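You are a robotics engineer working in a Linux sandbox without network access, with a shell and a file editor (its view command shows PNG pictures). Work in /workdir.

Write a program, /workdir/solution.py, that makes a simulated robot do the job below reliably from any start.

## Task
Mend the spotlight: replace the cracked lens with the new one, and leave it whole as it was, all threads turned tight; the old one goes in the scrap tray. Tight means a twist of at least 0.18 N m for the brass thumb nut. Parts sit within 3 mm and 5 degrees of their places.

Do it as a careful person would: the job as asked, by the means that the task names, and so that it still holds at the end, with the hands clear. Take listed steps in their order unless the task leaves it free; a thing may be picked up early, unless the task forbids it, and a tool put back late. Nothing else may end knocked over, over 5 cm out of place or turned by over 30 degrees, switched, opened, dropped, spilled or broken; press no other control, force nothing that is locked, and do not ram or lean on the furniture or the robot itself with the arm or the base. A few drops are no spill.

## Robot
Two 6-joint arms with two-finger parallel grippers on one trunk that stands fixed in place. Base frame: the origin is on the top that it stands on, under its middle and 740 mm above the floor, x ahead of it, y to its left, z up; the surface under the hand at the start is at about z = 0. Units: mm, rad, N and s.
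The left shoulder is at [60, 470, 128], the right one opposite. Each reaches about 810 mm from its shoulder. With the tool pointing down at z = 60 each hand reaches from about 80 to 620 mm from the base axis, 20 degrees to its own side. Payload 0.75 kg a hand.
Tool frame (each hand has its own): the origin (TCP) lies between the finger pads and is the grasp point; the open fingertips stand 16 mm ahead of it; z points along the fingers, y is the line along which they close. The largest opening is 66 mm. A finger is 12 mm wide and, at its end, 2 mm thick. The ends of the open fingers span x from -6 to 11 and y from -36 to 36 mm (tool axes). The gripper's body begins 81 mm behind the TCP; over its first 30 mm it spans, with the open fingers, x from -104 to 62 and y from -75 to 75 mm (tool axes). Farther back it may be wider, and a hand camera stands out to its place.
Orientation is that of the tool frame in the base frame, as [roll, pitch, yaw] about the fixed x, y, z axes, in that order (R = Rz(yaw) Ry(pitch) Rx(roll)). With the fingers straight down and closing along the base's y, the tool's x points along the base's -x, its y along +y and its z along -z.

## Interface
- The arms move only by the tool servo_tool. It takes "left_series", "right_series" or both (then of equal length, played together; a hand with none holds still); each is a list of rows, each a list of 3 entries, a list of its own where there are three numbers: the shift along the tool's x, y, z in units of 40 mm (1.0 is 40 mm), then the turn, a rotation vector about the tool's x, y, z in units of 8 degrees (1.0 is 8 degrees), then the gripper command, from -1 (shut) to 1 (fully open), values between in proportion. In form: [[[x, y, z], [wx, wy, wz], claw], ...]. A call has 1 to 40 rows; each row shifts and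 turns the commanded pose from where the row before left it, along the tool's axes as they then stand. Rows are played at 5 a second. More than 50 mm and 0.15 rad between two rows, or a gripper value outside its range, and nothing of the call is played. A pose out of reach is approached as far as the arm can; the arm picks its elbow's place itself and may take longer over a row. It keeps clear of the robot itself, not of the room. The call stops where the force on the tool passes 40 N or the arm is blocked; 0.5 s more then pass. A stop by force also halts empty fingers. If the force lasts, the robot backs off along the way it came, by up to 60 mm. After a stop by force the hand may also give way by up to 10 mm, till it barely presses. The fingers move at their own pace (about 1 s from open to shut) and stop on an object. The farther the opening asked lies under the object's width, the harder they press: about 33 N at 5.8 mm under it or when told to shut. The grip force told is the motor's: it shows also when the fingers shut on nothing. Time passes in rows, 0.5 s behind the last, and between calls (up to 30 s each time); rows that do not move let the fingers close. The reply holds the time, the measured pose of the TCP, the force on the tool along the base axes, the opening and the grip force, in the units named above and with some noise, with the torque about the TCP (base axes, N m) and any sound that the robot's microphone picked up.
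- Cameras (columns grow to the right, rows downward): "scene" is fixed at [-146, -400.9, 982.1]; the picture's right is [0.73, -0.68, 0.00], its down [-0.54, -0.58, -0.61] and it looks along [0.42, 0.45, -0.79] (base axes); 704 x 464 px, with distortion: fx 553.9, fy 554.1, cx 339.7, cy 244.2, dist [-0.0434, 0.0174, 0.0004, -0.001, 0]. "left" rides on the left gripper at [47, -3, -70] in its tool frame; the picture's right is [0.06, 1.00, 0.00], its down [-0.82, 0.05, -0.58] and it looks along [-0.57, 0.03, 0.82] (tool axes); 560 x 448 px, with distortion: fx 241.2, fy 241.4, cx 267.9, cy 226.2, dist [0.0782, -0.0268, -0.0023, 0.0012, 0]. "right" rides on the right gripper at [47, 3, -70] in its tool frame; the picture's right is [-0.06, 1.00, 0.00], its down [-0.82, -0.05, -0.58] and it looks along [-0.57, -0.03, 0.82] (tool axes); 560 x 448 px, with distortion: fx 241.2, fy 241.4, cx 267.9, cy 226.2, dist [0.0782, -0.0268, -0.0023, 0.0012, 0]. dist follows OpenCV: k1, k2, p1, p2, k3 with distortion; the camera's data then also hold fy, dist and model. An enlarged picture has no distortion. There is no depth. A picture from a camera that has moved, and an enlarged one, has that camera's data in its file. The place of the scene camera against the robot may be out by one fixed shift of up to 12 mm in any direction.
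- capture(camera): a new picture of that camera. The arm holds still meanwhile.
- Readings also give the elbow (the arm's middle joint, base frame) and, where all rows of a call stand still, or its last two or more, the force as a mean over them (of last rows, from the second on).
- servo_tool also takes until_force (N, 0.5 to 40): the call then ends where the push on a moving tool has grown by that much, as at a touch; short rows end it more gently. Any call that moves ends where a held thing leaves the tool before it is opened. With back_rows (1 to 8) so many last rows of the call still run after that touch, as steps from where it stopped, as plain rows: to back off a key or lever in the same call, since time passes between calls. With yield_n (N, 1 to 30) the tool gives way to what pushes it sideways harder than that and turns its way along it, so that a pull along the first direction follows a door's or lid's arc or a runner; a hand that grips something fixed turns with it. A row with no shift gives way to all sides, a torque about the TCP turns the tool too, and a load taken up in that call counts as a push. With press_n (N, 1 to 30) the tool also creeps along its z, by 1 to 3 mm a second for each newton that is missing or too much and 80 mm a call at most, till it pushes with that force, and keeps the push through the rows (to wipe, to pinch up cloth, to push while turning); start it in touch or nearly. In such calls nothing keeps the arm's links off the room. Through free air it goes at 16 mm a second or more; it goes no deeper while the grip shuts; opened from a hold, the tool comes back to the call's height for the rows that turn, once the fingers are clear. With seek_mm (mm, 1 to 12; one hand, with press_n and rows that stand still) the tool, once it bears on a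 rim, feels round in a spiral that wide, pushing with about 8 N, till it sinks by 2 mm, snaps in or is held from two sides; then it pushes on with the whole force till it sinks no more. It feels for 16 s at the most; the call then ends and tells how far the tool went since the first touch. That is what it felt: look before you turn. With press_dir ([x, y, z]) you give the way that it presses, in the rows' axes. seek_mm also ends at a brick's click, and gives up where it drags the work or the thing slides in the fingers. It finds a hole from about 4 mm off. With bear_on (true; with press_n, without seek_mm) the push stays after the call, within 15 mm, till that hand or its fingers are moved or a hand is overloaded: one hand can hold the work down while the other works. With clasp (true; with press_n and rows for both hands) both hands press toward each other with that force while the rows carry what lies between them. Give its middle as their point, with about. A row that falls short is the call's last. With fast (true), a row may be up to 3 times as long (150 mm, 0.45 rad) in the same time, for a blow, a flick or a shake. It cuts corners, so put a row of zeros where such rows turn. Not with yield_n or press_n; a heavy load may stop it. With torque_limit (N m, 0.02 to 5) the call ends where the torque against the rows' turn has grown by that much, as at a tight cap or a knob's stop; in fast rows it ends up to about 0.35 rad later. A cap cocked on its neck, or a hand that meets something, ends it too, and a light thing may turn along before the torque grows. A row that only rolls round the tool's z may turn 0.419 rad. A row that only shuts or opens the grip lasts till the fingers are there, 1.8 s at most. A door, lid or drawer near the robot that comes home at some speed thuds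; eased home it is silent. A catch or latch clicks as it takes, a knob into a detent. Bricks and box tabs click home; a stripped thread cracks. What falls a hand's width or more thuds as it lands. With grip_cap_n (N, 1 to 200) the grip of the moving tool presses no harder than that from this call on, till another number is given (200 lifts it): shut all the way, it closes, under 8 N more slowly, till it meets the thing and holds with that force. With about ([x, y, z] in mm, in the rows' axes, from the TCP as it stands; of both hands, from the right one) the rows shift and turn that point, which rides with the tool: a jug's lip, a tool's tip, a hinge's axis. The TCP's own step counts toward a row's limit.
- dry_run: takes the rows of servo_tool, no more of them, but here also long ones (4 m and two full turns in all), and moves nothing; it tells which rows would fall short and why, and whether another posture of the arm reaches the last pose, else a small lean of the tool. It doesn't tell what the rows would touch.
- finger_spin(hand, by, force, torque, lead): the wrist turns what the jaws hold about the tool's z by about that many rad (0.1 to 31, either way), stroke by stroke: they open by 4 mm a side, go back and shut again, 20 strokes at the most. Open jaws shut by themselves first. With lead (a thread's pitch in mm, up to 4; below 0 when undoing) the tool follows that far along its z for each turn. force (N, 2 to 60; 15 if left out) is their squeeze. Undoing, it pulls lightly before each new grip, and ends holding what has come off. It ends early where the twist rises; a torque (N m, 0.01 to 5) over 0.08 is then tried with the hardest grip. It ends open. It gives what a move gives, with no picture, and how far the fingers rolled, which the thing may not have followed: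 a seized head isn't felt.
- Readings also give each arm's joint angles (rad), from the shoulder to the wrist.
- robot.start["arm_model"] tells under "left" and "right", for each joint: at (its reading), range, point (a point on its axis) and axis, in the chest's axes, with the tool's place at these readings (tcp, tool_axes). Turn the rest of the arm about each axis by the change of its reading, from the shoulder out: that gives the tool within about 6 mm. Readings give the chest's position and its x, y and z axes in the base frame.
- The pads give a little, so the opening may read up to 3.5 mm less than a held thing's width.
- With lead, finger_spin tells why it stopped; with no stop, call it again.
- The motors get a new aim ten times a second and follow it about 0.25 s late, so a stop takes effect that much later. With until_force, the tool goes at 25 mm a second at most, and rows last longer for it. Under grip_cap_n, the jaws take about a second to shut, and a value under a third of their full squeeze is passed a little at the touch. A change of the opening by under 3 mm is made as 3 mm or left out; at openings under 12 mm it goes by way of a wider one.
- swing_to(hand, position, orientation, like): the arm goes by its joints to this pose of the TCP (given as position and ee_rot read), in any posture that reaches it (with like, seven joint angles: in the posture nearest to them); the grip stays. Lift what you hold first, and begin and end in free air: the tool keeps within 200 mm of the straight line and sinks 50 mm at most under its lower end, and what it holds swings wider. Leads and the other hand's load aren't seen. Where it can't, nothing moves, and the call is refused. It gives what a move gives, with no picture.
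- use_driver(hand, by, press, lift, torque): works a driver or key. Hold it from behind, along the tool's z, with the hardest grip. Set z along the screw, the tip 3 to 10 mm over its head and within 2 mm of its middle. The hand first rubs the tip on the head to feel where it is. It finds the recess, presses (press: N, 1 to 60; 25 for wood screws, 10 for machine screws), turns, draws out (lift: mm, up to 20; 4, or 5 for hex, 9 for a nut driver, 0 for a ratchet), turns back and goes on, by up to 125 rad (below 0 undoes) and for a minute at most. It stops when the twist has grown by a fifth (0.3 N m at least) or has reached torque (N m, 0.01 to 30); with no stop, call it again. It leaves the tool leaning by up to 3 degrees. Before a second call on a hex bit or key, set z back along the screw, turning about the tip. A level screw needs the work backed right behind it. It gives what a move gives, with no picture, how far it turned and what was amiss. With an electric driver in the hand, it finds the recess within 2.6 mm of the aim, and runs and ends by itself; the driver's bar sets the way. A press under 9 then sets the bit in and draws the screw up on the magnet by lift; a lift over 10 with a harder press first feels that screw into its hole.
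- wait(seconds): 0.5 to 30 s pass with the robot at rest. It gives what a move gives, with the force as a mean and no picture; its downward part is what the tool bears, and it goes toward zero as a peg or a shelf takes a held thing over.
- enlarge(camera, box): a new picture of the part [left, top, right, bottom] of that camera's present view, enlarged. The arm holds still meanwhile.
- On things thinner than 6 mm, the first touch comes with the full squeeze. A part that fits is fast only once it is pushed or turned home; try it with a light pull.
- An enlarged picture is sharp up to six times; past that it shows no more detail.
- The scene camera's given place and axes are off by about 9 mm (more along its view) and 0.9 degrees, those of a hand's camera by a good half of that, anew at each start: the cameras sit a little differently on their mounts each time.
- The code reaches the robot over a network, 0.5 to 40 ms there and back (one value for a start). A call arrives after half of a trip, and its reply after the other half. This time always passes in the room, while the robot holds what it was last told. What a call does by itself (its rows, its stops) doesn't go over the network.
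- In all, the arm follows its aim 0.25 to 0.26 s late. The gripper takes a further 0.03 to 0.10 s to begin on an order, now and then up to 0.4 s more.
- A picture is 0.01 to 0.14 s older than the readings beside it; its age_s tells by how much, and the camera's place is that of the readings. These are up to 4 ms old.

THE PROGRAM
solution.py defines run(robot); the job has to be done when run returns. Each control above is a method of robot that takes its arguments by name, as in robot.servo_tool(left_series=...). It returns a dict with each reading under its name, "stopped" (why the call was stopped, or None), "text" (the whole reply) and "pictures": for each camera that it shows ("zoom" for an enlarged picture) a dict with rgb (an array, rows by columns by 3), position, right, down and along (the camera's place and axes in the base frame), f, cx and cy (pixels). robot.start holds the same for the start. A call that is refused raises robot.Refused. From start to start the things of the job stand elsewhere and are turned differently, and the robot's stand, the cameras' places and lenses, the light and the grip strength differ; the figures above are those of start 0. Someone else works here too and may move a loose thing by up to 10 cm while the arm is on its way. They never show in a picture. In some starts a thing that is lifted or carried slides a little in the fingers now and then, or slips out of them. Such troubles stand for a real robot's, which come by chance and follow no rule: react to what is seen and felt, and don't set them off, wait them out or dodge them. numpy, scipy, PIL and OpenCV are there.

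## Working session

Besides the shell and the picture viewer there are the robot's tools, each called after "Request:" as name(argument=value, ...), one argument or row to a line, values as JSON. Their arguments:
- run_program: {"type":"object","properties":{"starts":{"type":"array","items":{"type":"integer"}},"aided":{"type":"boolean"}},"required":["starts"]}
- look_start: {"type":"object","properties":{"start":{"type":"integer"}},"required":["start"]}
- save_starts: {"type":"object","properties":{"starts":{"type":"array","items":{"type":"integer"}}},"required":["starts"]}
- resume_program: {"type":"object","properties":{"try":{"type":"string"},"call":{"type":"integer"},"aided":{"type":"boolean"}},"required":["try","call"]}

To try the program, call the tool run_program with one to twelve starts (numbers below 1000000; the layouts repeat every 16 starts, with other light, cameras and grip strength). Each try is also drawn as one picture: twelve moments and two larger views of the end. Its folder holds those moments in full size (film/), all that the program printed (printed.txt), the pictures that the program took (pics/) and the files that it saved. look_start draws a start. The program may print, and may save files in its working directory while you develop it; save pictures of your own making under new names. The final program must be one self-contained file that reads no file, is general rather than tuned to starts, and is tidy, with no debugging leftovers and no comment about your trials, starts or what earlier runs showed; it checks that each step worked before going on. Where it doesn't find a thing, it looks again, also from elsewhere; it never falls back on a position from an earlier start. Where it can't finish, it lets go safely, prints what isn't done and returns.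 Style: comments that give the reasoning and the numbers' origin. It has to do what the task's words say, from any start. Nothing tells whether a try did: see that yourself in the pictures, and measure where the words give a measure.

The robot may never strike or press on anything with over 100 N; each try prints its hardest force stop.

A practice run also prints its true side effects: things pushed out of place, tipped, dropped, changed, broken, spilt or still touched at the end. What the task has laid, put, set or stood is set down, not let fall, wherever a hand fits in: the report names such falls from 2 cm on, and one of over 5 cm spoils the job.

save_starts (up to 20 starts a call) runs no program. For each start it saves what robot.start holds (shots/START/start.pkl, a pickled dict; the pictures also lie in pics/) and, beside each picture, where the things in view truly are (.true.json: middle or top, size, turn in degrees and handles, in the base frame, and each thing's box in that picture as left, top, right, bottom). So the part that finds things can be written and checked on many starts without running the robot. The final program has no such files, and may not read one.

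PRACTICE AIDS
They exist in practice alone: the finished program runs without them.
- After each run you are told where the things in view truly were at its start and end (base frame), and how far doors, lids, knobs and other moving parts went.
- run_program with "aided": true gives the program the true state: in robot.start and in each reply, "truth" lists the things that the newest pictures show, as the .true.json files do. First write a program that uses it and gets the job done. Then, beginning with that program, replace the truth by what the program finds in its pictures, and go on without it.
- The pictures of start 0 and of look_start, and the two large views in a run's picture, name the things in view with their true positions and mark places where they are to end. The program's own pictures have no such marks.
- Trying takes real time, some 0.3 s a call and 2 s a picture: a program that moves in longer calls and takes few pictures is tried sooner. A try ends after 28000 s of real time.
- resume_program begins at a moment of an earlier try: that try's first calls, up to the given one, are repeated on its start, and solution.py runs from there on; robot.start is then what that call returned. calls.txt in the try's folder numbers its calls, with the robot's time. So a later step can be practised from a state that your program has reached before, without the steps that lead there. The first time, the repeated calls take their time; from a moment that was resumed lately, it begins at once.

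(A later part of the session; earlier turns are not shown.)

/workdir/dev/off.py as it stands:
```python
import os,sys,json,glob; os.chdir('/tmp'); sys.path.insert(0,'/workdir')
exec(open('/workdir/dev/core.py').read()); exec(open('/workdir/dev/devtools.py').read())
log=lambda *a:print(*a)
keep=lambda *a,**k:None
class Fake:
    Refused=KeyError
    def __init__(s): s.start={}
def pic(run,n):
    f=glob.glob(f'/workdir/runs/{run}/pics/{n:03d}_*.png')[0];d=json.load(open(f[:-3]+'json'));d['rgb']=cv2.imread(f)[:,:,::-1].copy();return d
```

```bash
cd /workdir/dev; sed -n 1,280p src/i_work.py
```

```text
# ---------------------------------------------------------------- the work

STROKE = 2 * WOUND
LEAD = PITCH / (2 * np.pi)      # mm that a nut moves for each rad
RUN = THREAD_TOP - NUT_Z        # mm of thread that a nut has to run
TWIST = .28     # N m beyond the wrist's friction: well over the 0.18 asked, below the 0.5 at which the pads slip
NUT_OPENING = 34.       # any wider, the fingers would meet the shade's flaps as they go round a nut

Step = collections.namedtuple('Step', 'words do part')
Move = collections.namedtuple('Move', 'cost room arm part pose hold width opening')


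class Job(Bench):

    def __init__(self, robot):
        super().__init__(robot)
        self.turning = {part: Turning(part) for part in self.parts}
        self.mishaps, self.failed = 0, []       # in the present step; the tool's poses at the grips that failed
        cover = [self.shade, self.retainer]
        check = Step('see that the {} lies in the scrap tray', self.check_scrap, self.old_lens)
        self.to_do = [Step('find the {}', lambda _: self.survey(), self.body),
                      Step('bring the {} within reach', self.make_ready, self.new_lens),
                      *map(self.removal, self.nuts + cover + [self.old_lens]), check,
                      *map(self.mounting, [self.new_lens] + cover[::-1] + self.nuts), check]

    def removal(self, part):
        if part is self.old_lens:
            return Step('put the {} in the scrap tray', self.scrap, part)
        return Step('take the {} off', self.park, part)

    def mounting(self, part):
        if part in self.nuts:
            return Step('put the {} on and tighten it', self.fasten, part)
        return Step('put the {} in its place', self.fit, part)

    # -- taking things

    def room_for(self, arm, tools, opening, width):
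        """The clearance of the hand at each of these poses: on its way in, open, and shut to that width.
        It counts as less where a grip within about 30 mm and 20 degrees has failed."""
        room = np.min([self.room.clearance(arm, backed(tools, back), hand_spheres(apart))
                       for back, apart in ((65, opening), (35, opening), (0, opening), (0, width))], axis=0)
        return room - sum(12 * (np.linalg.norm((tools - tool) * (60, 60, 60, 1), axis=(1, 2)) < 40)
                          for tool in self.failed)

    def fitting_hold(self, part):
        """The right hand's best hold on a standing part that is to be fitted: (its room, the hold)."""
        yaws = np.arange(24) * 15 * DEG if part.round else part.grip_yaw + np.array([0, np.pi])
        # On a lens it may lean a little, about the fingertips and so that the pads stay upright.
        ways = list(itertools.product(yaws, (0, -12, 12) if part.solids is LENS else (0,)))
        holds = np.array([hand_down(0, 0, part.grip_z, yaw) @ shift(z=14) @ turned(y=lean) @ shift(z=-14)
                          for yaw, lean in ways])
        self.furnish(without=[part])
        room = self.room_for(self.right, part.pose @ holds, opening_for(part.width), part.width)
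        # A long part is better put back with the same end forward.
        costs = [25 * (lean != 0) + 30 * (not part.round and yaw != yaws[0]) for yaw, lean in ways]
        best = np.argmin(costs + abs(self.right.posture(part.pose @ holds)[2]) + 3 * np.maximum(0, 22 - room))
        log('  grip', part.name, 'room', round(room[best]), 'roll', round(self.right.roll_at(part.pose @ holds[best]), 2), 'lean', ways[best][1])  #D
        return room[best], holds[best]

    def moves(self, arm, part, tight):
        """A hand's best holds on a part, however it lies, for getting it upright and into the open.
        Where it is tight the fingers open only 4 mm a side, and the map is taken at its finest:
        its cells make things up to 3 mm larger than they are."""
        ways, (spare, least) = self.turning[part], (8, -3) if tight else (20, 0)
        for turn in range(0, 180, 15) if part.round else (0,):
            pose = part.pose @ turned(z=turn)
            tools, room = pose @ ways.holds, np.zeros(len(ways.holds))
            for width in set(ways.widths):
                alike = ways.widths == width
                room[alike] = self.room_for(arm, tools[alike], opening_for(width, spare), width)
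            costs = strain(raised(tools, 1.5), True) + ways.after + np.maximum(0, 22 - room) / 5
            costs += 3 * (room <= 0) + NEVER * (room <= least)
            best = costs.argmin()
            # The right hand has the first choice, as the left one must bring the part over afterward.
            yield Move(costs[best] + 2 * (arm is self.left) + 2 * tight, room[best], arm, part, pose,
                       ways.holds[best], ways.widths[best], opening_for(ways.widths[best], spare))

    def best_move(self, part, without=()):
        self.furnish(without=[part, *without])
        return min((move for arm in (self.right, self.left) for tight in (False, True)
                    for move in self.moves(arm, part, tight)), key=lambda move: move.cost)

    def freeing_move(self, part):
        """The move of a loose neighbour that does most to let a hand get at a part, or None."""
        near = [other for other in self.parts if other is not part and other.pose is not None
                and not (other is self.old_lens and self.in_tray(other.pose[:3, 3]))
                and cdist(apply(other.pose, other.outline), apply(part.pose, part.outline)).min() < 75]
        if not near or self.best_move(part, near).cost >= NEVER:
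            return None
        moves = map(self.best_move, sorted(near, key=lambda other: self.best_move(part, [other]).cost))
        return next((move for move in moves if move.cost < NEVER), None)

    def measure(self, arm, part, pose, sigma, others=(), variants=()):
        """A close look at a part that should be at a pose, or else near one of its variants:
        where it is, or None."""
        picture = arm.look(part.corners(pose), 15)
        away = part.middle(pose) - picture.pose[:3, 3]

        def fit_from(start, span=0):
            fit = fit_things(picture, [(part.solids, start)], part.middle(start), sigma, WIDE[1:], others, span)
            return fit.score, fit.motion @ start

        # Rings that lie close together can be taken for each other, so the fit sets out from several distances.
        starts = [shift(*(away * mm / np.linalg.norm(away))) @ pose for mm in (0, 3.5, -3.5, 7, -7)]
        fits = [fit_from(start) for start in starts[:3 if part.round else 1]]
        if best_of(fits, 1)[0][0] < .65:
            fits += [fit_from(start, 70) for start in (*starts, *variants)]
            fits += [fit_from(seen) for _, seen in best_of(fits, 6)]
        score, seen = best_of(fits, 1)[0]
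        log('  measure', part.name, round(score, 2), len(fits), gap(pose @ shift(z=part.face_z), seen @ shift(z=part.face_z)) * KK)  #D
        keep('measure ' + part.name, picture, things=[(part.solids, seen)], others=others, guess=pose)  #D
        return self.judge(picture, part, seen, others) if score > .52 else None

    def confirm(self, arm, part, pose, sigma):
        """Where exactly a part is that should be at a pose."""
        seen = self.measure(arm, part, pose, sigma, self.stack(self.spot, without=part))
        if seen is None:
            part.lose(pose)
            raise Mishap(f'the {part.name} is not where it was')
        if seen[:3, 2] @ pose[:3, 2] < 0:
            part.pose, part.seated = seen, False
            raise Mishap(f'the {part.name} lies the other way up')
        return seen

    def shut_on(self, arm, part, width):
        arm.grip(0)
        arm.gripped = arm.width
        # The pads give by up to 3.5 mm, most on what is round. A wall of the tray caught with it adds 3 mm.
        if not max(width - 4.5, 1) < arm.width < width + (.3 if part.round and width == part.width else 2.3):
            raise Mishap(f'the fingers have no clean grip on the {part.name}')

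    def grasp(self, arm, part, pose, hold, width, sigma):
        """From behind a hold: a last look, then in and shut."""
        arm.glide(backed(pose @ hold, standoff(part, hold)), (.8, 1.))
        seen = self.confirm(arm, part, pose, sigma)
        miss = arm.glide(seen @ hold)
        log('  at grip', miss * KK)  #D
        level = arm.height + miss[2]
        if arm.sink(level + 1.5):
            if arm.height > level + 3.5:
                raise Mishap(f'something keeps the fingers off the {part.name}')
            arm.nudge(3 * UP)       # takes the push off
        self.shut_on(arm, part, width)
        log('  shut', part.name, arm.width, arm.tool[:3, 3])  #D
        arm.load, part.held = part, inv(arm.tool) @ seen
        part.held[1, 3] -= (part.held @ hold)[1, 3]         # the fingers have centred it
        part.pose, part.seated = None, False

    def pick(self, arm, part, hold, width, opening):
        """Takes a loose part. Someone may move it, so it is looked at twice on the way in."""
        self.failed.append(part.pose @ hold)
        arm.grip(opening)
        self.furnish()
        hovers = [backed(part.pose @ hold, standoff(part, hold) + more) for more in (55, 35, 10)]
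        self.travel(arm, hovers[np.minimum(self.room.clearance(arm, hovers, self.spheres(arm)), 15).argmax()])
        part.pose = self.confirm(arm, part, part.pose, six(5., (1., 1., 4.)))
        on_spotlight = part.bottom(part.pose) > 100
        self.grasp(arm, part, part.pose, hold, width, six(3., (.7, .7, 2.)))
        self.failed.pop()
        arm.rise(arm.height + (65 if on_spotlight else 35))     # it may be on a stud

    def take_off(self, part):
        """Lifts a part straight off the spotlight."""
        arm = self.right
        arm.grip(OPEN)
        hold = hand_down(0, 0, part.grip_z, part.grip_yaw or 0.)
        self.travel(arm, raised(self.spot @ part.seat @ hold, 45))
        self.sight(arm)
        self.grasp(arm, part, self.spot @ part.seat, hold, part.width, six(1.5, (.3, .3, .7)))
        arm.rise(arm.height + part.depth + 25, 4.)

    def locate(self, part):
        """Empties the hands, and finds a part if it is missing."""
        for arm in (self.left, self.right):
            if arm.load:
                self.lay_down(arm, part)
        if part.pose is None and not part.seated:
            self.search(part)

    def uncover(self, part):
        """No fingers fit between the shade's flaps, so for a nut that has fallen there the shade comes off."""
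        x, y, z = apply(inv(self.spot), part.centre(part.pose))
        if part in self.nuts and self.shade.seated and oblong(30, 26)(x, y) and z > DECK_Z:
            in_the_way = [other for other in self.nuts + [self.shade] if other.seated]
            self.to_do[:0] = [*map(self.removal, in_the_way + [part]),
                              *map(self.mounting, in_the_way[::-1] if self.new_lens.seated else ())]
            raise Mishap(f"the {part.name} lies between the shade's flaps")

    def make_ready(self, part):
        """Sees to it that a loose part stands upright where the right hand can take it."""
        for _ in range(9):
            self.locate(part)
            if part.seated:
                return
            part.settle()
            self.uncover(part)
            fine = part.stands(part.pose) and (part is self.old_lens or not self.in_tray(part.pose[:3, 3]))
            room = self.fitting_hold(part)[0] if fine else -np.inf
            if room > 8:
                return
            move = self.best_move(part)
            if room > 0 and move.room < room + 4:
                return
            if move.cost >= NEVER:
                log('  stuck', part.name, round(move.room), part.centre(part.pose), round(tilt_of(part.pose)))  #D
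                move = self.freeing_move(part)
            if move is None:
                # The map counts as taken what hasn't been seen, and the part may have been seen wrong.
                for turn in SIDE_VIEWS:
                    self.look_at(self.nearest_arms(part.pose[:3, 3])[0], part.centre(part.pose), turn)
                part.lose(part.pose)
                raise Mishap(f'neither hand can get at the {part.name}')
            log('  move', move.part.name, move.arm.side, 'cost', round(move.cost, 1), 'room', round(move.room), 'open', move.opening, 'tilt', round(tilt_of(move.pose)), 'lean', lean_of(move.pose @ move.hold)[:2] / DEG, 'pinch', (move.hold @ PAD)[:3, 3], move.width)  #D
            if move.arm.sightings:
                move.part.pose = move.pose
                self.pick(move.arm, move.part, move.hold, move.width, move.opening)
            else:
                move.arm.spot_guess = self.spot
                for picture in self.calibrate(move.arm):
                    self.room.carve(picture)
        raise Mishap(f"the {part.name} won't stand upright")

    def take(self, part):
        """Gets a part into the right hand, from wherever it is."""
        self.make_ready(part)
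        if not part.seated:
            self.pick(self.right, part, self.fitting_hold(part)[1], part.width, opening_for(part.width))
        elif part in self.nuts:
            self.unscrew(part)
        else:
            self.take_off(part)

    def check_hold(self, arm):
        """A part may slide or swing between the pads, so its place in them is measured anew. True if it was seen."""
        part, pads, pose = arm.load, arm.tool @ PAD, arm.tool @ arm.load.held
        slides = [pads @ shift(z=mm) @ turned(y=turn) @ inv(pads) @ pose
                  for turn in range(-40, 41, 8) for mm in range(-4, 18, 3)]
        seen = self.measure(arm, part, pose, six(2., 1.), variants=slides)
        if seen is not None:
            part.held = inv(arm.tool) @ seen
        log('  held', part.held[:3, 3], 'tilt', round(180 - tilt_of(part.held), 1), 'w', arm.width)  #D
        return seen is not None

    # -- putting them down

    def let_go(self, arm, opening):
        arm.nudge(3 * UP)       # only takes the push off
        arm.load = None
        arm.grip(opening)

    def set_down(self, arm, pose):
        part = arm.load
        self.travel(arm, raised(pose @ inv(part.held), 40))
        unsure = 0 if self.check_hold(arm) else 14      # mm that it may have slid unseen
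        goal = pose @ inv(part.held)
        if np.linalg.norm(gap(arm.tool, goal)[3:]) > 12 * DEG:      # the room for that hasn't been checked
            raise Mishap(f'the {part.name} has swung round in the fingers')
        doubt = 7 + unsure + (180 - tilt_of(goal)) / 10      # the arm's errors were learnt with the fingers down
        arm.glide(raised(goal, doubt - 1), (.7, 1.))
        if not arm.sink(goal[2, 3] - 5 - doubt) or arm.height > goal[2, 3] + doubt:
            self.room.heights[self.room.covered(pose, 15, 15)] = 30     # so that another place is tried
            raise Mishap(f'the {part.name} finds no footing there')
        log('  down', part.name, gap(goal, arm.tool) * KK, 'tilt', round(tilt_of(pose)))  #D
        part.pose = moved(pose, gap(pose, arm.tool @ part.held) * (1, 1, 0, 0, 0, 1))
        self.let_go(arm, opening_for(arm.gripped))
        arm.nudge(-max(45, standoff(part, inv(part.held))) * arm.tool[:3, 2], 8.)

    def free_place(self, arm, rest, places, wish, taker=None, next_hold=None):
        """The best pose for the held part to lie in, as in rest but at one of the places and turned about.
        It leaves room for the hand that is to take it next, and for the fingers round other loose parts."""
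        part = arm.load
        self.furnish()
        spheres = np.vstack([hand_spheres(opening_for(arm.gripped)), load_spheres(part, part.held, 0)])
        places = places[self.room.distance[self.room.index(places)] > part.size.min() / 2 + 10]
        places = places[np.argsort(np.linalg.norm(places[:, :2] - wish[:2], axis=1))[:400]]
        costs = np.linalg.norm(places[:, :2] - wish[:2], axis=1)
        for other in self.parts:
```

```bash
cd /workdir/dev; sed -n 281,543p src/i_work.py; cat devtools.py; cat y10.py
```

```text
            if other.pose is not None:
                apart = np.linalg.norm((places - other.pose[:3, 3])[:, :2], axis=1) - other.radius - part.radius
                costs += 3 * np.maximum(0, 35 - apart)
        choices = []
        for yaw in range(0, 360, 15) if len(places) else ():
            poses = np.array([turned(z=yaw) @ rest] * len(places))
            poses[:, :3, 3] += places - part.centre(poses[0]) * (1, 1, 0)
            tools = raised(poses @ inv(part.held), 2)
            clear = np.min([self.room.clearance(arm, raised(tools, up), spheres) for up in (0, 40)], axis=0)
            total = costs + 12 * np.maximum(0, MARGIN - clear) + 15 * abs(arm.posture(tools)[2]) + 1e4 * (clear < 5)
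            if taker:
                room = self.room_for(taker, poses @ next_hold, opening_for(part.width), part.width)
                total += 10 * np.clip(MARGIN - room, 0, 60)
            choices.append((total.min(), clear[total.argmin()], poses[total.argmin()]))
        _, clear, pose = min(choices, key=lambda choice: choice[0], default=(0, 0, None))
        if clear < 5:
            raise Mishap(f'there is no room for the {part.name}')
        log('  place for', part.name, pose[:3, 3], 'tilt', round(tilt_of(pose)), 'lean', lean_of(pose @ inv(part.held))[:2] / DEG, 'clear', round(clear), 'cost', round(_))  #D
        return pose

    def lay_down(self, arm, wanted=None):
        """Sets the held part down on the bare table, upright or else in the way that leads there soonest,
        and a hand's width off the part that is wanted next."""
        part, ways = arm.load, self.turning[arm.load]
        hold = inv(part.held)
        # If it has slid up between the fingers, these meet the table first, and it has a few mm to sink.
        _, way, lift = min((cost + lift, way, lift) for lift in (0, 3, 6) for way, cost in
                           enumerate(strain(raised(ways.rests @ hold, 3 + lift)) + ways.left_to_do))
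        if ways.left_to_do[way]:
            taker, next_hold = arm, ways.next_hold[way]
        else:
            yaw = np.arctan2(-hold[0, 1], hold[1, 1]) if part.round else part.grip_yaw
            taker, next_hold = self.right, hand_down(0, 0, part.grip_z, yaw)
        wish = apply(self.spot, (-90, -190, 0) if arm is self.right else (-130, 90, 0))
        places = grid(np.arange(100, 560, 15), np.arange(-560, 400, 15)).reshape(-1, 3)
        places = places[~self.in_tray(places)]
        if wanted and wanted.pose is not None:
            places = places[cdist(places, apply(wanted.pose, wanted.outline)).min(1) > part.radius + 75]
        self.set_down(arm, self.free_place(arm, raised(ways.rests[way], lift), places, wish, taker, next_hold))

    def park(self, part):
        self.make_ready(part)
        if part.seated:
            self.take(part)
            self.lay_down(self.right)

    def scrap(self, part):
        arm, tray = self.right, self.tray
        self.locate(part)
        # If it has slipped into the tray it is set down properly, unless it lies where no hand fits in.
        if self.mishaps > 3 and not part.seated and self.lies_in_tray(part, part.pose):
            return
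        self.take(part)
        self.find_tray()
        places = apply(tray.pose, grid(np.arange(-15, 16, 5), np.arange(-30, 31, 5), TRAY_FLOOR).reshape(-1, 3))
        self.set_down(arm, self.free_place(arm, np.eye(4), places, tray.pose[:3, 3]))

    def lies_in_tray(self, part, pose):
        return self.in_tray(part.centre(pose)) and part.bottom(pose) < TRAY_FLOOR + 8

    def check_scrap(self, part):
        self.locate(part)
        self.find_tray()
        if not (self.in_tray(part.centre(part.pose))
                and self.lies_in_tray(part, self.confirm(self.right, part, part.pose, six(5., 1.)))):
            part.lose(part.pose)
            self.to_do.insert(0, self.removal(part))
            raise Mishap(f"the {part.name} isn't in the tray")

    # -- putting them in

    def seating(self, part, seat):
        """The tool's pose that has the held part at a seat; a round one is put in with the fingers along y."""
        if part.round:
            seat = upright(*seat[:3, 3], yaw_of(hand_down(0, 0, 0) @ part.held))
        return seat @ inv(part.held)

    def find_seat(self, part):
        """A close look at the spotlight's body, past the held part."""
        arm, spot = self.right, self.spot
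        seat, half = spot @ part.seat, max(45, part.size[1] / 2)
        picture = arm.look(apply(spot, (0, part.seat[1, 3], DECK_Z + 15)) + corners_of(half, half), 5)
        others = self.stack(spot)[1:] + [(part.solids, arm.tool @ part.held)]
        fit = fit_things(picture, [(BODY, spot)], seat[:3, 3], six(1.5, .3), WIDE[2:], others)
        log('  seat', fit, gap(seat, fit.motion @ seat) * KK)  #D
        keep('seat ' + part.name, picture, things=[(BODY, fit.motion @ spot)], others=others)  #D
        return fit.motion @ seat if fit.score > .3 else seat

    def put_in(self, part, stop_above=0.):
        """Lowers the held part into its seat, or till it is stop_above it. The joints stick and jump by
        a mm or so, about the play of the parts, so where it catches it is lifted and tried again."""
        arm, entry = self.right, part.depth + stop_above
        aslant, aside = (4, 4) if part in self.nuts else (16, 12)       # a nut has to be turned about the tool's axis
        self.travel(arm, raised(self.seating(part, self.spot @ part.seat), entry + 24))
        for attempt in range(8):
            if not self.check_hold(arm) or 180 - tilt_of(part.held) > aslant or abs(part.held[0, 3]) > aside:
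                raise Mishap(f'the {part.name} has slid in the fingers')
            goal = self.seating(part, self.find_seat(part))
            miss = arm.glide(raised(goal, entry + 3), (.4, .5, .65, 1.))
            log('  poke', part.name, attempt, miss * KK)  #D
            arm.sink(goal[2, 3] + stop_above - 4)
            log('  ended', part.name, gap(arm.tool, goal) * KK, arm.force)  #D
            if arm.height < goal[2, 3] + stop_above + 2.5:
                return
            arm.rise(goal[2, 3] + entry + 28)
        raise Mishap(f"the {part.name} won't go into its place")

    def check_seat(self, part):
        """From above, with the hand clear. What has caught on a stud or a rim stands 6 mm high or aslant."""
        pose = self.spot @ part.seat
        seen = self.confirm(self.right, part, pose, six(3., 1.))
        if not self.sits(part, seen, 4):
            part.lose(seen)
            raise Mishap(f"the {part.name} doesn't sit in its place")

    def fit(self, part):
        arm = self.right
        self.take(part)
        self.put_in(part)
        self.let_go(arm, OPEN)
        part.seated = True
        arm.rise(arm.height + 30)
        self.check_seat(part)

    # -- the nuts

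    def wind_back(self, point, roll, miss):
        """Rolls the open fingers round a nut, making up half of what they were off last time."""
        arm = self.right
        if np.linalg.norm(miss[3:5]) > .7 * DEG:
            arm.nudge(miss * (0, 0, 0, .6, .6, 0))
        arm.roll(roll - arm.roll_at(arm.tool), .5 * miss[:3])
        log('  miss', gap(arm.tool, arm.rolled(point, roll)) * KK)  #D
        return gap(arm.tool, arm.rolled(point, roll))

    def unscrew(self, nut):
        """Stroke by stroke, till a light pull takes the nut off."""
        arm = self.right
        arm.grip(NUT_OPENING)
        self.travel(arm, raised(arm.rolled(apply(self.spot @ nut.seat, (0, 0, nut.grip_z)), WOUND), 45))
        self.sight(arm)
        point = apply(self.spot @ nut.seat, (0, 0, nut.grip_z))
        miss = arm.glide(arm.rolled(point, WOUND), (.4, .5, .65, 1.))
        for stroke in range(1, 14):
            log('  stroke', stroke, miss * KK)  #D
            self.shut_on(arm, nut, nut.width)
            arm.roll(-STROKE, LEAD * STROKE * UP)
            point[2] += LEAD * STROKE
            if stroke * LEAD * STROKE > RUN:
                before, nut.held = arm.height, inv(arm.tool) @ upright(*point - nut.grip_z * UP)
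                arm.nudge(9 * UP)       # some 20 N if the thread still holds
                state(arm, '  pulled')  #D
                if arm.height > before + 2:
                    arm.load, nut.seated = nut, False
                    arm.rise(arm.height + 30, 5.)
                    return
                arm.nudge(-9 * UP)
            arm.grip(NUT_OPENING)
            miss = self.wind_back(point, WOUND, miss)
        raise Trouble(f"the {nut.name} doesn't come off")

    def wind_on(self, angle, brisk, frictions):
        """Turns the gripped nut on by up to that angle; True if it has got tight."""
        arm = self.right
        # A stop takes effect 0.25 s late, and the twist grows by 1.2 N m a rad once the nut bears.
        if arm.roll(angle, -LEAD * angle * UP, .25 if brisk else .08, torque_limit=.12):
            frictions.append(arm.moment[2])
            return False
        twists = [0.]
        while len(twists) < 9 and arm.roll_at(arm.tool) < WOUND + .15:
            arm.roll(.06)
            twists.append(arm.moment[2] - np.median(frictions or [.15]))
            log('    twist', np.round(twists, 2), arm.width)  #D
            if twists[-1] > TWIST and twists[-2] > TWIST / 2:       # one reading alone may be a jolt
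                return True
        return False

    def fasten(self, nut):
        """Puts a nut on its stud, runs it down and tightens it."""
        arm = self.right
        self.take(nut)
        self.put_in(nut, RUN)
        point, sunk, frictions, miss = (arm.tool @ nut.held @ shift(z=nut.grip_z))[:3, 3], 0., [], np.zeros(6)
        arm.nudge(3 * UP)       # leaves a light push for the thread to take
        arm.load, nut.seated = None, True
        while True:
            roll = arm.roll_at(arm.tool)
            tight = self.wind_on(WOUND - roll, sunk + LEAD * STROKE < RUN - .3, frictions)
            sunk += LEAD * (arm.roll_at(arm.tool) - roll)
            state(arm, f'  sunk {sunk:.2f}')  #D
            arm.grip(NUT_OPENING)
            if tight:
                break
            if sunk > RUN + 3 * PITCH:
                raise Mishap(f"the {nut.name} doesn't get tight")
            miss = self.wind_back(point - sunk * UP, -WOUND, miss)
            self.shut_on(arm, nut, nut.width)
        arm.rise(arm.height + 30)
        if sunk < RUN - 1.5:
            raise Mishap(f'the {nut.name} binds before it is down')
        self.check_seat(nut)

    # -- the whole job

    def back_off(self, arm):
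        """After a mishap the hand goes straight back, with what it holds."""
        if not arm.load and arm.claw == -1:
            arm.grip(max(arm.width + 10, 30))
        if arm.height < 250:
            self.furnish()
            now, then = self.room.clearance(arm, [arm.tool, backed(arm.tool, 45)], self.spheres(arm))
            if then > min(now, 10):
                arm.nudge(-45 * arm.tool[:3, 2], 8.)
        if arm.sightings:
            self.room.carve(arm.look(), doubt=2)

    def withdraw(self, arm):
        """Sets down what the hand holds and takes it clear of everything."""
        try:
            if arm.load:
                self.back_off(arm)
                self.lay_down(arm)
            self.back_off(arm)
            self.travel(arm, arm.home)
        except (Mishap, Trouble, self.robot.Refused) as trouble:
            print(f'The {arm.side} hand stays where it is: {trouble}.')

    def work(self):
        """Each step sets out from what is known just then, so after a mishap it is simply begun anew."""
        patience = 40       # mishaps in all; 10 in one step end it too
        while self.to_do:
            step = self.to_do[0]
            log('STEP', step.words.format(step.part.name))  #D
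            try:
                for arm in (self.left, self.right) if self.mishaps else ():
                    self.back_off(arm)
                step.do(step.part)
                del self.to_do[0]
                self.mishaps, self.failed = 0, []
                checkpoint(self, f's{len(self.to_do)}')  #D
                len(self.to_do) == 13 and savemap(self, 'map')  #D
            except (Mishap, self.robot.Refused) as mishap:
                log('MISHAP', mishap)  #D
                self.mishaps, patience = self.mishaps + 1, patience - 1
                if self.mishaps == 10 or not patience:
                    raise Trouble(mishap) from None
                print(f'Trying again: {mishap}.')


def run(robot):
    robot = Rec(robot)  #D
    job = Job(robot)
    JOB[:] = [job]  #D
    try:
        job.work()
        print('The spotlight is mended.')
    except Trouble as trouble:
        log('TROUBLE', trouble)  #D
        print(f'Stopped: {trouble}. Not done:', '; '.join(words.format(part.name) for words, _, part in job.to_do))
    finally:
        for arm in (job.left, job.right):
            job.withdraw(arm)
    log('END')  #D


import pickle, os, time, copy
np.set_printoptions(precision=2,suppress=True,linewidth=250)
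JOB=[];LOGF=None;PICS=[];NOW=[0,0.]
KK=np.array([1,1,1,57.3,57.3,57.3])
def log(*a):
    global LOGF
    if LOGF is None: LOGF=open('log.txt','w')
    print(f'[{NOW[0]:4d} {NOW[1]:6.1f}]',*a,file=LOGF,flush=True)
def names(things):
    N={id(globals()[n]):n for n in('BODY','LENS','RETAINER','SHADE','NUT','TRAY','TRUNK')}
    return [(N[id(s)],p) for s,p in things]
def keep(tag,p,**k):
    for n in('things','others'):
        if n in k:k[n]=names(k[n])
    d=dict(tag=tag,rgb=cv2.imencode('.png',p.rgb)[1],f=p.f,centre=p.centre,dist=p.dist,pose=p.pose,tool=p.tool,q=p.q,free=np.packbits(p.free),call=NOW[0],**k)
    pickle.dump(d,open(f'k{len(PICS):03d}.pkl','wb'));log('      pic',len(PICS),tag);PICS.append(tag)
def state(a,tag=''):
    r=a.reply;s=a.side;log(tag,'tool',a.tool[:3,3],'lean',lean_of(a.tool)[:2]/DEG,'aim-read',gap(a.read,a.aim)[[0,1,2,5]]*KK[[0,1,2,5]],'F',a.force,'M',a.moment,'w',a.width,r[s+'_grip_force'],r['stopped'] or '')
def brief(r):
    return ' | '.join(l for l in r['text'].split('\n') if not l.startswith(('left_','chest','right_','right joints')))
class Rec:
    """Counts calls, so that a try can be resumed from a checkpoint."""
    def __init__(s,robot,base=None):
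        s.robot=robot;s.n=0;s.start=robot.start;s.Refused=robot.Refused;s.now=robot.start
        if base: s.start=pickle.load(open(base+'/start.pkl','rb'))
        pickle.dump(dict(s.start),open('start.pkl','wb'))
    def __getattr__(s,name):
        def f(**k):
            r=getattr(s.robot,name)(**k);s.n+=1;NOW[:]=s.n,r.get('time',NOW[1])
            if r.get('stopped') or 'out of reach' in r['text'] or 'sound' in r['text'] or 'heard' in r['text']: log('  #',name,{a:b for a,b in k.items() if 'series' not in a},brief(r))
            return r
        return f
SKIP=("to_do","trunk","failed","mishaps",'turning','outline','robot','reply','chain','view','load','face','colour','solids','room','right','left','body','tray','old_lens','new_lens','retainer','shade','nuts','parts','cells','distance','level')
def plain(o): return {k:v for k,v in o.__dict__.items() if k not in SKIP}
def checkpoint(j,name):
    log('CHECKPOINT',name,'call',j.robot.n)
    P=j.parts+[j.tray]
    pickle.dump(dict(n=j.robot.n,job=plain(j),room=plain(j.room),parts=[plain(p) for p in P],arms=[(plain(a),P.index(a.load) if a.load else None,a.reply) for a in(j.right,j.left)]),open(name+'.ck','wb'))
def restore(robot,base,name):
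    base='/workdir/runs/'+base;R=Rec(robot,base);j=Job(R);d=pickle.load(open(f'{base}/{name}.ck','rb'));P=j.parts+[j.tray]
    j.__dict__.update(d['job']);j.room.__dict__.update(d['room'])
    for p,v in zip(P,d['parts']):p.__dict__.update({k:v[k] for k in v if k in('pose','held','seated','last') or k not in p.__dict__})
    for a,(v,l,r) in zip((j.right,j.left),d['arms']):a.__dict__.update(v);a.chain.chest=a.origin@a.chain.chest;a.load=None if l is None else P[l];a.take(R.now if a.side+'_position' in R.now else r)
    R.n=d['n'];return j
def where(j,w):
    r=j.robot.capture(camera='scene');log('TRUTH',[(t['name'],t['centre'],t['yaw'],t['tilt']) for t in r.get('truth',[]) if w in t['name'] and 'centre' in t])
def savemap(j,name):
    j.furnish();cv2.imwrite(name+'.png',cv2.resize(cv2.applyColorMap(np.clip(j.room.level[::-1,::-1]*.85,0,255).astype(np.uint8),cv2.COLORMAP_JET),None,fx=3,fy=3,interpolation=cv2.INTER_NEAREST))
def truth(j,part):
    r=j.robot.capture(camera='scene');w={'right nut':'nut','left nut':'nut'}.get(part.name,part.name)
    log('TRUTH',[(t['name'],t['centre'],t['yaw'],t.get('tilt')) for t in r.get('truth',[]) if w in t['name'] and 'centre' in t],'believed',None if part.pose is None else (part.centre(part.pose),round(tilt_of(part.pose))))
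def tip(j,part,k):
    """puts a part into rest k, by the planner run backward"""
    old=j.turning[part];T=copy.copy(old);j.turning[part]=T
    laying,taking=(np.array([strain(rest@T.holds,flag) for rest in T.rests]) for flag in(False,True))
    T.left_to_do=np.where(np.arange(len(T.rests))//2==k,0,NEVER)
    for _ in range(4):
        T.after=(laying+T.left_to_do[:,None]).min(0);T.left_to_do=np.minimum(T.left_to_do,3+(taking+T.after).min(1))
    T.next_hold=T.holds[(taking+T.after).argmin(1)]
    try:
        for _ in range(5):
            if part.pose is None:j.search(part)
            if min(np.linalg.norm(part.pose[2,:3]-T.rests[2*k+i][2,:3]) for i in(0,1))<.15 or (part.round and abs(part.pose[2,2]-T.rests[2*k][2,2])<.1):break
            j.furnish([part]);cost,room,_,_,part.pose,hold,width,op=min(j.moves(j.right,part,False),key=lambda m:m.cost);log('  tipmove',round(cost,1),round(room))
            j.pick(j.right,part,hold,width,op);j.lay_down(j.right)
    finally:j.turning[part]=old


# practice only: scripted drops over the spotlight
def scripted(j,part,xyz,yaw=0.):
    arm=j.right;goal=j.seating(part,j.spot@upright(*xyz,yaw*DEG))
    j.travel(arm,raised(goal,30));arm.glide(goal);P=arm.tool@part.held
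    arm.claw=float(np.clip(2*(arm.gripped+8)/OPEN-1,-1,1));arm.play([arm.aim]*2);arm.load=None;part.lose(P)
    j.robot.wait(seconds=1.5);arm.rise(arm.height+30);arm.grip(0);r=j.robot.capture(camera='scene');w='nut' if 'nut' in part.name else part.name
    log('DROP',part.name,'from',P[:3,3]-j.spot[:3,3],'->',[(np.round(np.array(t['centre'])-j.spot[:3,3]).tolist(),t['yaw'],t.get('tilt')) for t in r.get('truth',[]) if w in t['name'] and 'centre' in t])
    raise Mishap('scripted drop')
_take=Job.take;PLAN={}
def take(j,part):
    _take(j,part)
    if not PLAN:
        g=np.random.default_rng(int(j.robot.start['pictures']['scene']['rgb'].astype(np.int64).sum()));n=lambda s:g.normal()*s
        c=[(('right nut',False),((n(4),n(4),205),)),(('left nut',False),((n(4),n(4),205),)),(('right nut',True),((n(4),n(4),205),)),(('left nut',True),((n(4),n(4),205),))]
        PLAN.update([c[g.integers(4)],(('cracked lens',False),((n(4),n(4),140),)),(('new lens',False),((n(4),n(4),145),)),
                     (('retainer',bool(g.integers(2))),((n(6),g.choice([-1,1])*g.uniform(15,60),185),n(10))),('x',0)])
    key=(part.name,j.new_lens.seated)
    if key in PLAN:scripted(j,part,*PLAN.pop(key))
Job.take=take
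```

```bash
cd /workdir/dev; cat ld; cat t62.py; head -40 t53.py; ./ld 041_start115 200 | head -40; ./ld 041_start116 200 | head -40
```

```text
#!/bin/bash
# usage: ld RUNPREFIX [width]: drops and what followed, repeats left out
for r in /workdir/runs/$1*; do echo "== $(basename $r)"; grep -h 'DROP\|MISHAP\|TROUBLE\|identify\| move \|  # \| pic .* identify' $r/log.txt | grep -v 'torque_limit\|heard: thud$' | python3 -c "
import sys,re
seen={};mute=False;last=''
for l in sys.stdin:
    l=l.rstrip()
    if ' pic ' in l:
        if last:print(last,'k'+l.split('pic ')[1].split()[0]);last=''
        continue
    if 'DROP' in l:seen={};mute=False
    if 'TROUBLE' in l:seen={};mute=False
    if mute:continue
    t=re.sub(r'^\[ *(\d+) +[\d.]+\] *',r'\1 ',l)
    if 'identify' in l:
        m=re.match(r'(\d+) identify (.*?) (\d+) \[\((\S+), (\d+), (\d+), (\[.*?\])\)(?:, \((\S+), \d+, (\d+))?.*\] (\[.*\]) (\d+)',t)
        last=f'{m[1]}  id {m[2]} n{m[3]} {m[4]}/{m[5]} off{m[7]} 2nd {m[8]}@{m[9]} at {[round(float(v)) for v in m[10][1:-1].split()]} tilt {m[11]}';continue
    if ' move ' in t and 'MISHAP' not in t:t=t.split(' pinch')[0]
    print(t[:${2:-150}])
    if 'MISHAP' in l:
        k=l.split('MISHAP')[1];seen[k]=seen.get(k,0)+1;mute=seen[k]>=2
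"; done
exec(open('/workdir/dev/t53.py').read().split('def distinct')[0])
rows=[]
for k in map(int,sys.argv[2:]):
    d,p=K(sys.argv[1],k);im=kview.overlay(p,kview.solids(d['things']),.7,1,kview.solids(d['others']));m=np.zeros_like(im);m[is_yellow(p)]=(90,90,0);m[is_brass(p)]=(255,255,0)
    rows.append(np.vstack([cv2.resize(x,(380,300)) for x in(im,m)]))
cv2.imwrite('/workdir/pics/a.png',np.hstack(rows)[:,:,::-1])
exec(open('/workdir/dev/off.py').read())
sys.path.insert(0,'/workdir/dev');import kview,time,re
log=lambda *a:None
def SS(l): return [(globals()[n],p) for n,p in l]
TAB={}
def K(run,i):
    d=kview.kget(run,i);p=kview.pic(d);p.__class__=Picture
    if run not in TAB:TAB[run]=table_chroma(Picture(pickle.load(open(f'/workdir/runs/{run}/start.pkl','rb'))['pictures']['right']))
    p.tint=chroma(p)-TAB[run];return d,p
def distinct(picture, edges):
    if len(edges)<12:return edges
    cell=1.5*picture.f[0]/np.linalg.norm(edges[:,:3].mean(0)-picture.pose[:3,3])
    return edges[np.sort(np.unique(np.round(picture.project(edges[:,:3])/cell)@(1,1e4),return_index=True)[1])]
def evidence(picture,part):
    if part.solids is NUT:
        glare=picture.smooth[...,0]>245
        yellow=(picture.tint@(1,-1)>np.where(glare,.4,.8))&~is_red(picture)
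        return np.where(yellow,1,np.where(glare&~is_red(picture),0,-1))
    return np.where(is_object(picture),1,-1)
def likeness(picture,part,pose,others,ev):
    u=picture.project(apply(pose,part.outline));cell=np.ptp(u,axis=0).max()/40
    pixels=grid(*[np.arange(a-4*cell,b+4*cell,cell) for a,b in zip(u.min(0),u.max(0))])[...,:2]
    eye=picture.pose[:3,3];ends=eye+2000*picture.rays(pixels)
    own,rest=(first_hit(t,eye,ends).reshape(pixels.shape[:2]) for t in([(part.solids,pose)],others))
    e=picture.at(ev*picture.free,pixels)*((pixels>0)&(pixels<picture.size-1)).all(-1)
    inside=e[own<rest];band=e[ndimage.binary_dilation(own<1,iterations=4)&~ndimage.binary_dilation(own<1)&((rest==1)|(part.solids is NUT))]
    return (inside<0).sum()/((inside!=0).sum()+1),(band>0).sum()/((band!=0).sum()+10),(inside!=0).sum()/(own<1).sum()
def cands(picture,part,guesses,span,sigma,others):
    eye,slid=picture.pose[:3,3],[];ev=evidence(picture,part)
    for guess in guesses:
        centre=part.centre(guess)
        motion,votes=slide_search(picture,distinct(picture,edges_in_view(picture,[(part.solids,guess)],others)),int(span*picture.f[0]/np.linalg.norm(centre-eye)))
        way=picture.on_level(picture.project(apply(motion,centre)),centre[2])[0]-centre
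        slid.append((votes,shift(*way)@guess))
    out=[]
    for v,guess in best_of(slid,14+len(slid)//50):
        seen=guess
        for reaches in(WIDE,WIDE[2:]):
            fit=fit_edges(picture,lambda m:distinct(picture,edges_in_view(picture,[(part.solids,m@seen)],others)),part.centre(seen),sigma,reaches);seen=fit.motion@seen
        off=np.r_[part.bottom(seen)-part.bottom(guess),np.linalg.norm(gap(guess,seen)[3:5])]
== 041_start115
92 DROP right nut from [  5.47   8.66 204.46] -> [([3.0, 57.0, 160.0], -90.0, 0), ([8.0, 5.0, 152.0], 111.0, 0)]
92 MISHAP scripted drop
102  id right nut n50 0.46/63 off[-6.3, 1.6, 0.0, 0.5] 2nd 0.25@50 at [291, -70, 154] tilt 2 k11
102  id right nut n396 0.31/56 off[-0.3, 1.7, 0.1, 0.5] 2nd 0.28@54 at [289, -69, 166] tilt 18 k12
108  id right nut n50 0.47/63 off[-8.9, 1.3, 0.0, 0.5] 2nd 0.26@180 at [292, -70, 152] tilt 1 k13
108  id right nut n396 0.53/62 off[-12.8, 1.4, 0.0, 0.5] 2nd 0.53@0 at [292, -70, 152] tilt 1 k14
114  id right nut n50 0.42/59 off[-4.8, 1.4, 0.0, 0.6] 2nd 0.16@50 at [292, -70, 156] tilt 1 k15
114  id right nut n396 0.48/56 off[-9.4, 1.2, 0.0, 0.6] 2nd 0.48@0 at [292, -70, 155] tilt 1 k16
114 MISHAP the right nut lies between the shade's flaps
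190 move right nut right cost 9.6 room 0 open 34 tilt 1 lean [1.28 0.65]
237 DROP retainer from [  5.56 -22.32 185.49] -> [([17.0, -22.0, 150.0], -96.0, 11)]
237 MISHAP scripted drop
243  id retainer n98 0.7/141 off[-12.3, 14.4, 0.0, 0.1] 2nd 0.69@17 at [299, -97, 150] tilt 12 k28
246  id retainer n322 0.78/153 off[-10.7, 14.1, 0.0, 0.0] 2nd 0.78@17 at [298, -98, 151] tilt 11 k30
246 move retainer right cost 1.4 room 17 open 66.0 tilt 11 lean [-8.49  7.07]
292 DROP cracked lens from [ -4.07  -5.42 142.23] -> [([4.0, -2.0, 134.0], -91.0, 0)]
292 MISHAP scripted drop
299  id cracked lens n3 0.62/145 off[-1.7, 4.7, 0.0, 0.0] 2nd 0.57@0 at [286, -79, 140] tilt 5 k37
299  id cracked lens n28 0.84/50 off[-5.8, 0.1, 0.0, 0.0] 2nd 0.84@0 at [286, -78, 134] tilt 0 k38
353 DROP new lens from [  1.8   -1.58 144.36] -> [([4.0, -2.0, 134.0], 157.0, 0)]
353 MISHAP scripted drop
360  id new lens n3 0.56/126 off[1.1, 2.8, 0.0, 0.0] 2nd 0.55@0 at [286, -83, 136] tilt 3 k46
360  id new lens n30 0.49/77 off[1.4, 1.1, 0.0, 0.0] 2nd 0.46@90 at [282, -86, 158] tilt 91 k47
363  id new lens n3 0.57/137 off[-3.3, 2.0, 0.0, 0.0] 2nd 0.57@0 at [284, -73, 136] tilt 2 k49
363  id new lens n30 0.44/72 off[-2.9, 0.9, 0.0, 0.0] 2nd 0.42@90 at [280, -77, 148] tilt 89 k50
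594 # servo_tool {} time: 1024.4 | right hand out of reach, approached as far as the arm can: row 7 (row 7: joint 1 at its end (1 is at the shoulder); short by 4.0 mm and 0.035 rad)
843 # servo_tool {} time: 1498.3 | right hand out of reach, approached as far as the arm can: row 21 (row 21: joint 1 at its end (1 is at the shoulder); short by 7.0 mm and 0.087 rad)
939 # servo_tool {} time: 1689.9 | right hand out of reach, approached as far as the arm can: row 2 (row 2: joint 1 at its end (1 is at the shoulder); short by 9.0 mm and 0.052 rad)
943 # servo_tool {} time: 1693.7 | right hand out of reach, approached as far as the arm can: row 1 (row 1: joint 1 at its end (1 is at the shoulder); short by 6.0 mm and 0.052 rad)
947 # servo_tool {} time: 1697.1 | right hand out of reach, approached as far as the arm can: row 1 (row 1: joint 1 at its end (1 is at the shoulder); short by 11.0 mm and 0.07 rad)
951 # servo_tool {} time: 1700.7 | right hand out of reach, approached as far as the arm can: row 1 (row 1: joint 1 at its end (1 is at the shoulder); short by 21.0 mm and 0.035 rad)
956  id new lens n26 -0.05/161 off[-0.3, 1.0, 0.2, 0.5] 2nd -0.05@90 at [326, -583, 26] tilt 89 k52
956  id new lens n396 0.09/141 off[1.8, 4.5, 0.0, 0.7] 2nd 0.01@144 at [333, -588, 31] tilt 51 k53
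957 # servo_tool {} time: 1713.6 | right hand out of reach, approached as far as the arm can: row 1 (row 1: joint 1 at its end (1 is at the shoulder); short by 7.0 mm and 0.035 rad)
962  id new lens n26 -0.05/166 off[-1.0, 0.8, 0.1, 0.5] 2nd -0.05@90 at [331, -581, 27] tilt 89 k54
962  id new lens n396 0.1/138 off[2.6, 4.5, 0.0, 0.6] 2nd 0.02@126 at [321, -588, 32] tilt 51 k55
963 # servo_tool {} time: 1726.1 | right hand out of reach, approached as far as the arm can: row 1 (row 1: joint 1 at its end (1 is at the shoulder); short by 10.0 mm and 0.052 rad)
968  id new lens n26 -0.06/156 off[-0.1, 1.3, 0.1, 0.6] 2nd -0.07@90 at [332, -575, 26] tilt 89 k56
968  id new lens n396 0.01/141 off[2.1, 1.3, 0.0, 0.6] 2nd -0.01@36 at [298, -574, 28] tilt 144 k57
== 041_start116
140 DROP left nut from [ -6.37   1.17 204.34] -> [([2.0, 3.0, 155.0], 98.0, 90), ([-88.0, -182.0, 9.0], 163.0, 0)]
140 MISHAP scripted drop
150  id left nut n50 0.24/70 off[-1.2, 2.5, 0.1, 0.5] 2nd 0.23@90 at [298, -96, 162] tilt 48 k13
150  id left nut n396 0.27/66 off[-3.0, 2.6, 0.1, 0.5] 2nd 0.24@180 at [297, -94, 164] tilt 36 k14
156  id left nut n50 0.22/70 off[0.8, 3.3, 0.1, 0.5] 2nd 0.18@50 at [294, -89, 166] tilt 87 k15
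156  id left nut n396 0.28/69 off[3.2, 1.1, 0.1, 0.5] 2nd 0.24@72 at [291, -86, 172] tilt 91 k16
162  id left nut n50 0.25/68 off[-1.6, 2.1, 0.0, 0.5] 2nd 0.21@0 at [297, -94, 162] tilt 51 k17
162  id left nut n396 0.29/61 off[-3.7, 0.9, 0.1, 0.5] 2nd 0.28@54 at [294, -97, 163] tilt 18 k18
168  id left nut n50 0.33/52 off[0.4, 1.4, 0.1, 0.4] 2nd 0.31@90 at [296, -98, 164] tilt 49 k19
168  id left nut n396 0.29/54 off[-0.5, 1.1, 0.1, 0.4] 2nd 0.26@180 at [295, -102, 167] tilt 35 k20
174  id left nut n50 0.21/64 off[1.5, 0.6, 0.1, 0.6] 2nd 0.21@50 at [300, -79, 160] tilt 51 k21
174  id left nut n396 0.24/39 off[1.5, 0.3, 0.3, 0.3] 2nd 0.23@54 at [296, -70, 172] tilt 108 k22
176  id left nut n50 -0.06/50 off[0.8, 0.7, 1.0, 0.0] 2nd -0.24@90 at [312, -164, 164] tilt 51 k23
176  id left nut n396 -0.09/51 off[-3.8, 4.6, 1.0, 0.0] 2nd -0.09@126 at [309, -163, 164] tilt 51 k24
182  id left nut n50 0.35/57 off[-1.1, 2.2, 0.2, 0.3] 2nd 0.35@50 at [294, -93, 161] tilt 49 k25
182  id left nut n396 0.31/58 off[-1.5, 1.4, 0.1, 0.4] 2nd 0.31@144 at [300, -94, 166] tilt 35 k26
200  id left nut n50 0.33/43 off[-1.5, 3.3, 0.2, 0.2] 2nd 0.31@90 at [282, -97, 162] tilt 47 k27
200  id left nut n396 0.44/47 off[3.8, 1.6, 0.1, 0.2] 2nd 0.33@180 at [289, -102, 171] tilt 37 k28
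206  id left nut n50 0.23/71 off[-1.3, 1.7, 0.1, 0.5] 2nd 0.22@50 at [296, -91, 162] tilt 52 k29
206  id left nut n396 0.25/67 off[-3.4, 2.8, 0.1, 0.5] 2nd 0.24@162 at [296, -90, 164] tilt 38 k30
212  id left nut n50 0.28/52 off[-1.6, 3.5, 0.0, 0.4] 2nd 0.26@50 at [303, -89, 162] tilt 53 k31
212  id left nut n396 0.34/51 off[2.1, 3.2, 0.0, 0.3] 2nd 0.34@0 at [300, -104, 169] tilt 39 k32
212 MISHAP the left nut lies between the shade's flaps
240 move left nut right cost 1.2 room 20 open 46 tilt 37 lean [-6.17  3.67]
244 MISHAP the left nut is not where it was
253  id left nut n50 0.3/80 off[-3.6, 4.6, 0.0, 0.4] 2nd 0.23@50 at [293, -99, 162] tilt 95 k38
253  id left nut n396 0.26/79 off[-2.2, 4.8, 0.0, 0.3] 2nd 0.25@54 at [290, -104, 167] tilt 95 k39
259  id left nut n50 0.18/64 off[1.1, 1.3, 0.1, 0.7] 2nd 0.16@50 at [292, -83, 165] tilt 51 k40
259  id left nut n396 0.19/65 off[0.2, 4.8, 0.1, 0.6] 2nd 0.19@36 at [291, -82, 166] tilt 16 k41
265  id left nut n50 0.3/61 off[2.2, 1.8, 0.0, 0.4] 2nd 0.22@50 at [298, -100, 166] tilt 52 k42
265  id left nut n396 0.37/60 off[4.8, 5.8, 0.0, 0.3] 2nd 0.25@162 at [302, -101, 173] tilt 60 k43
271  id left nut n50 0.22/78 off[-1.3, 1.7, 0.0, 0.5] 2nd 0.2@90 at [293, -95, 164] tilt 88 k44
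271  id left nut n396 0.21/66 off[0.6, 3.1, 0.0, 0.7] 2nd 0.2@90 at [290, -96, 172] tilt 123 k45
277  id left nut n50 0.17/63 off[2.1, 3.7, 0.1, 0.5] 2nd 0.13@90 at [292, -74, 166] tilt 54 k46
277  id left nut n396 0.17/61 off[1.2, 0.7, 0.1, 0.7] 2nd 0.15@54 at [290, -79, 168] tilt 35 k47
283  id left nut n50 0.25/69 off[0.2, 1.6, 0.0, 0.7] 2nd 0.2@90 at [301, -92, 165] tilt 92 k48
283  id left nut n396 0.23/81 off[3.7, 4.7, 0.0, 0.5] 2nd 0.21@18 at [305, -92, 171] tilt 166 k49
313  id left nut n50 -0.26/54 off[1.1, 2.1, 0.9, 0.0] 2nd -0.29@50 at [319, -371, 17] tilt 52 k50
313  id left nut n396 -0.15/61 off[-0.2, 3.6, 0.9, 0.0] 2nd -0.18@126 at [317, -376, 23] tilt 112 k51
```

```bash
cd /workdir/dev; python3 t62.py 041_start116 13 15 38 40 && echo OK
```

```text
OK
```

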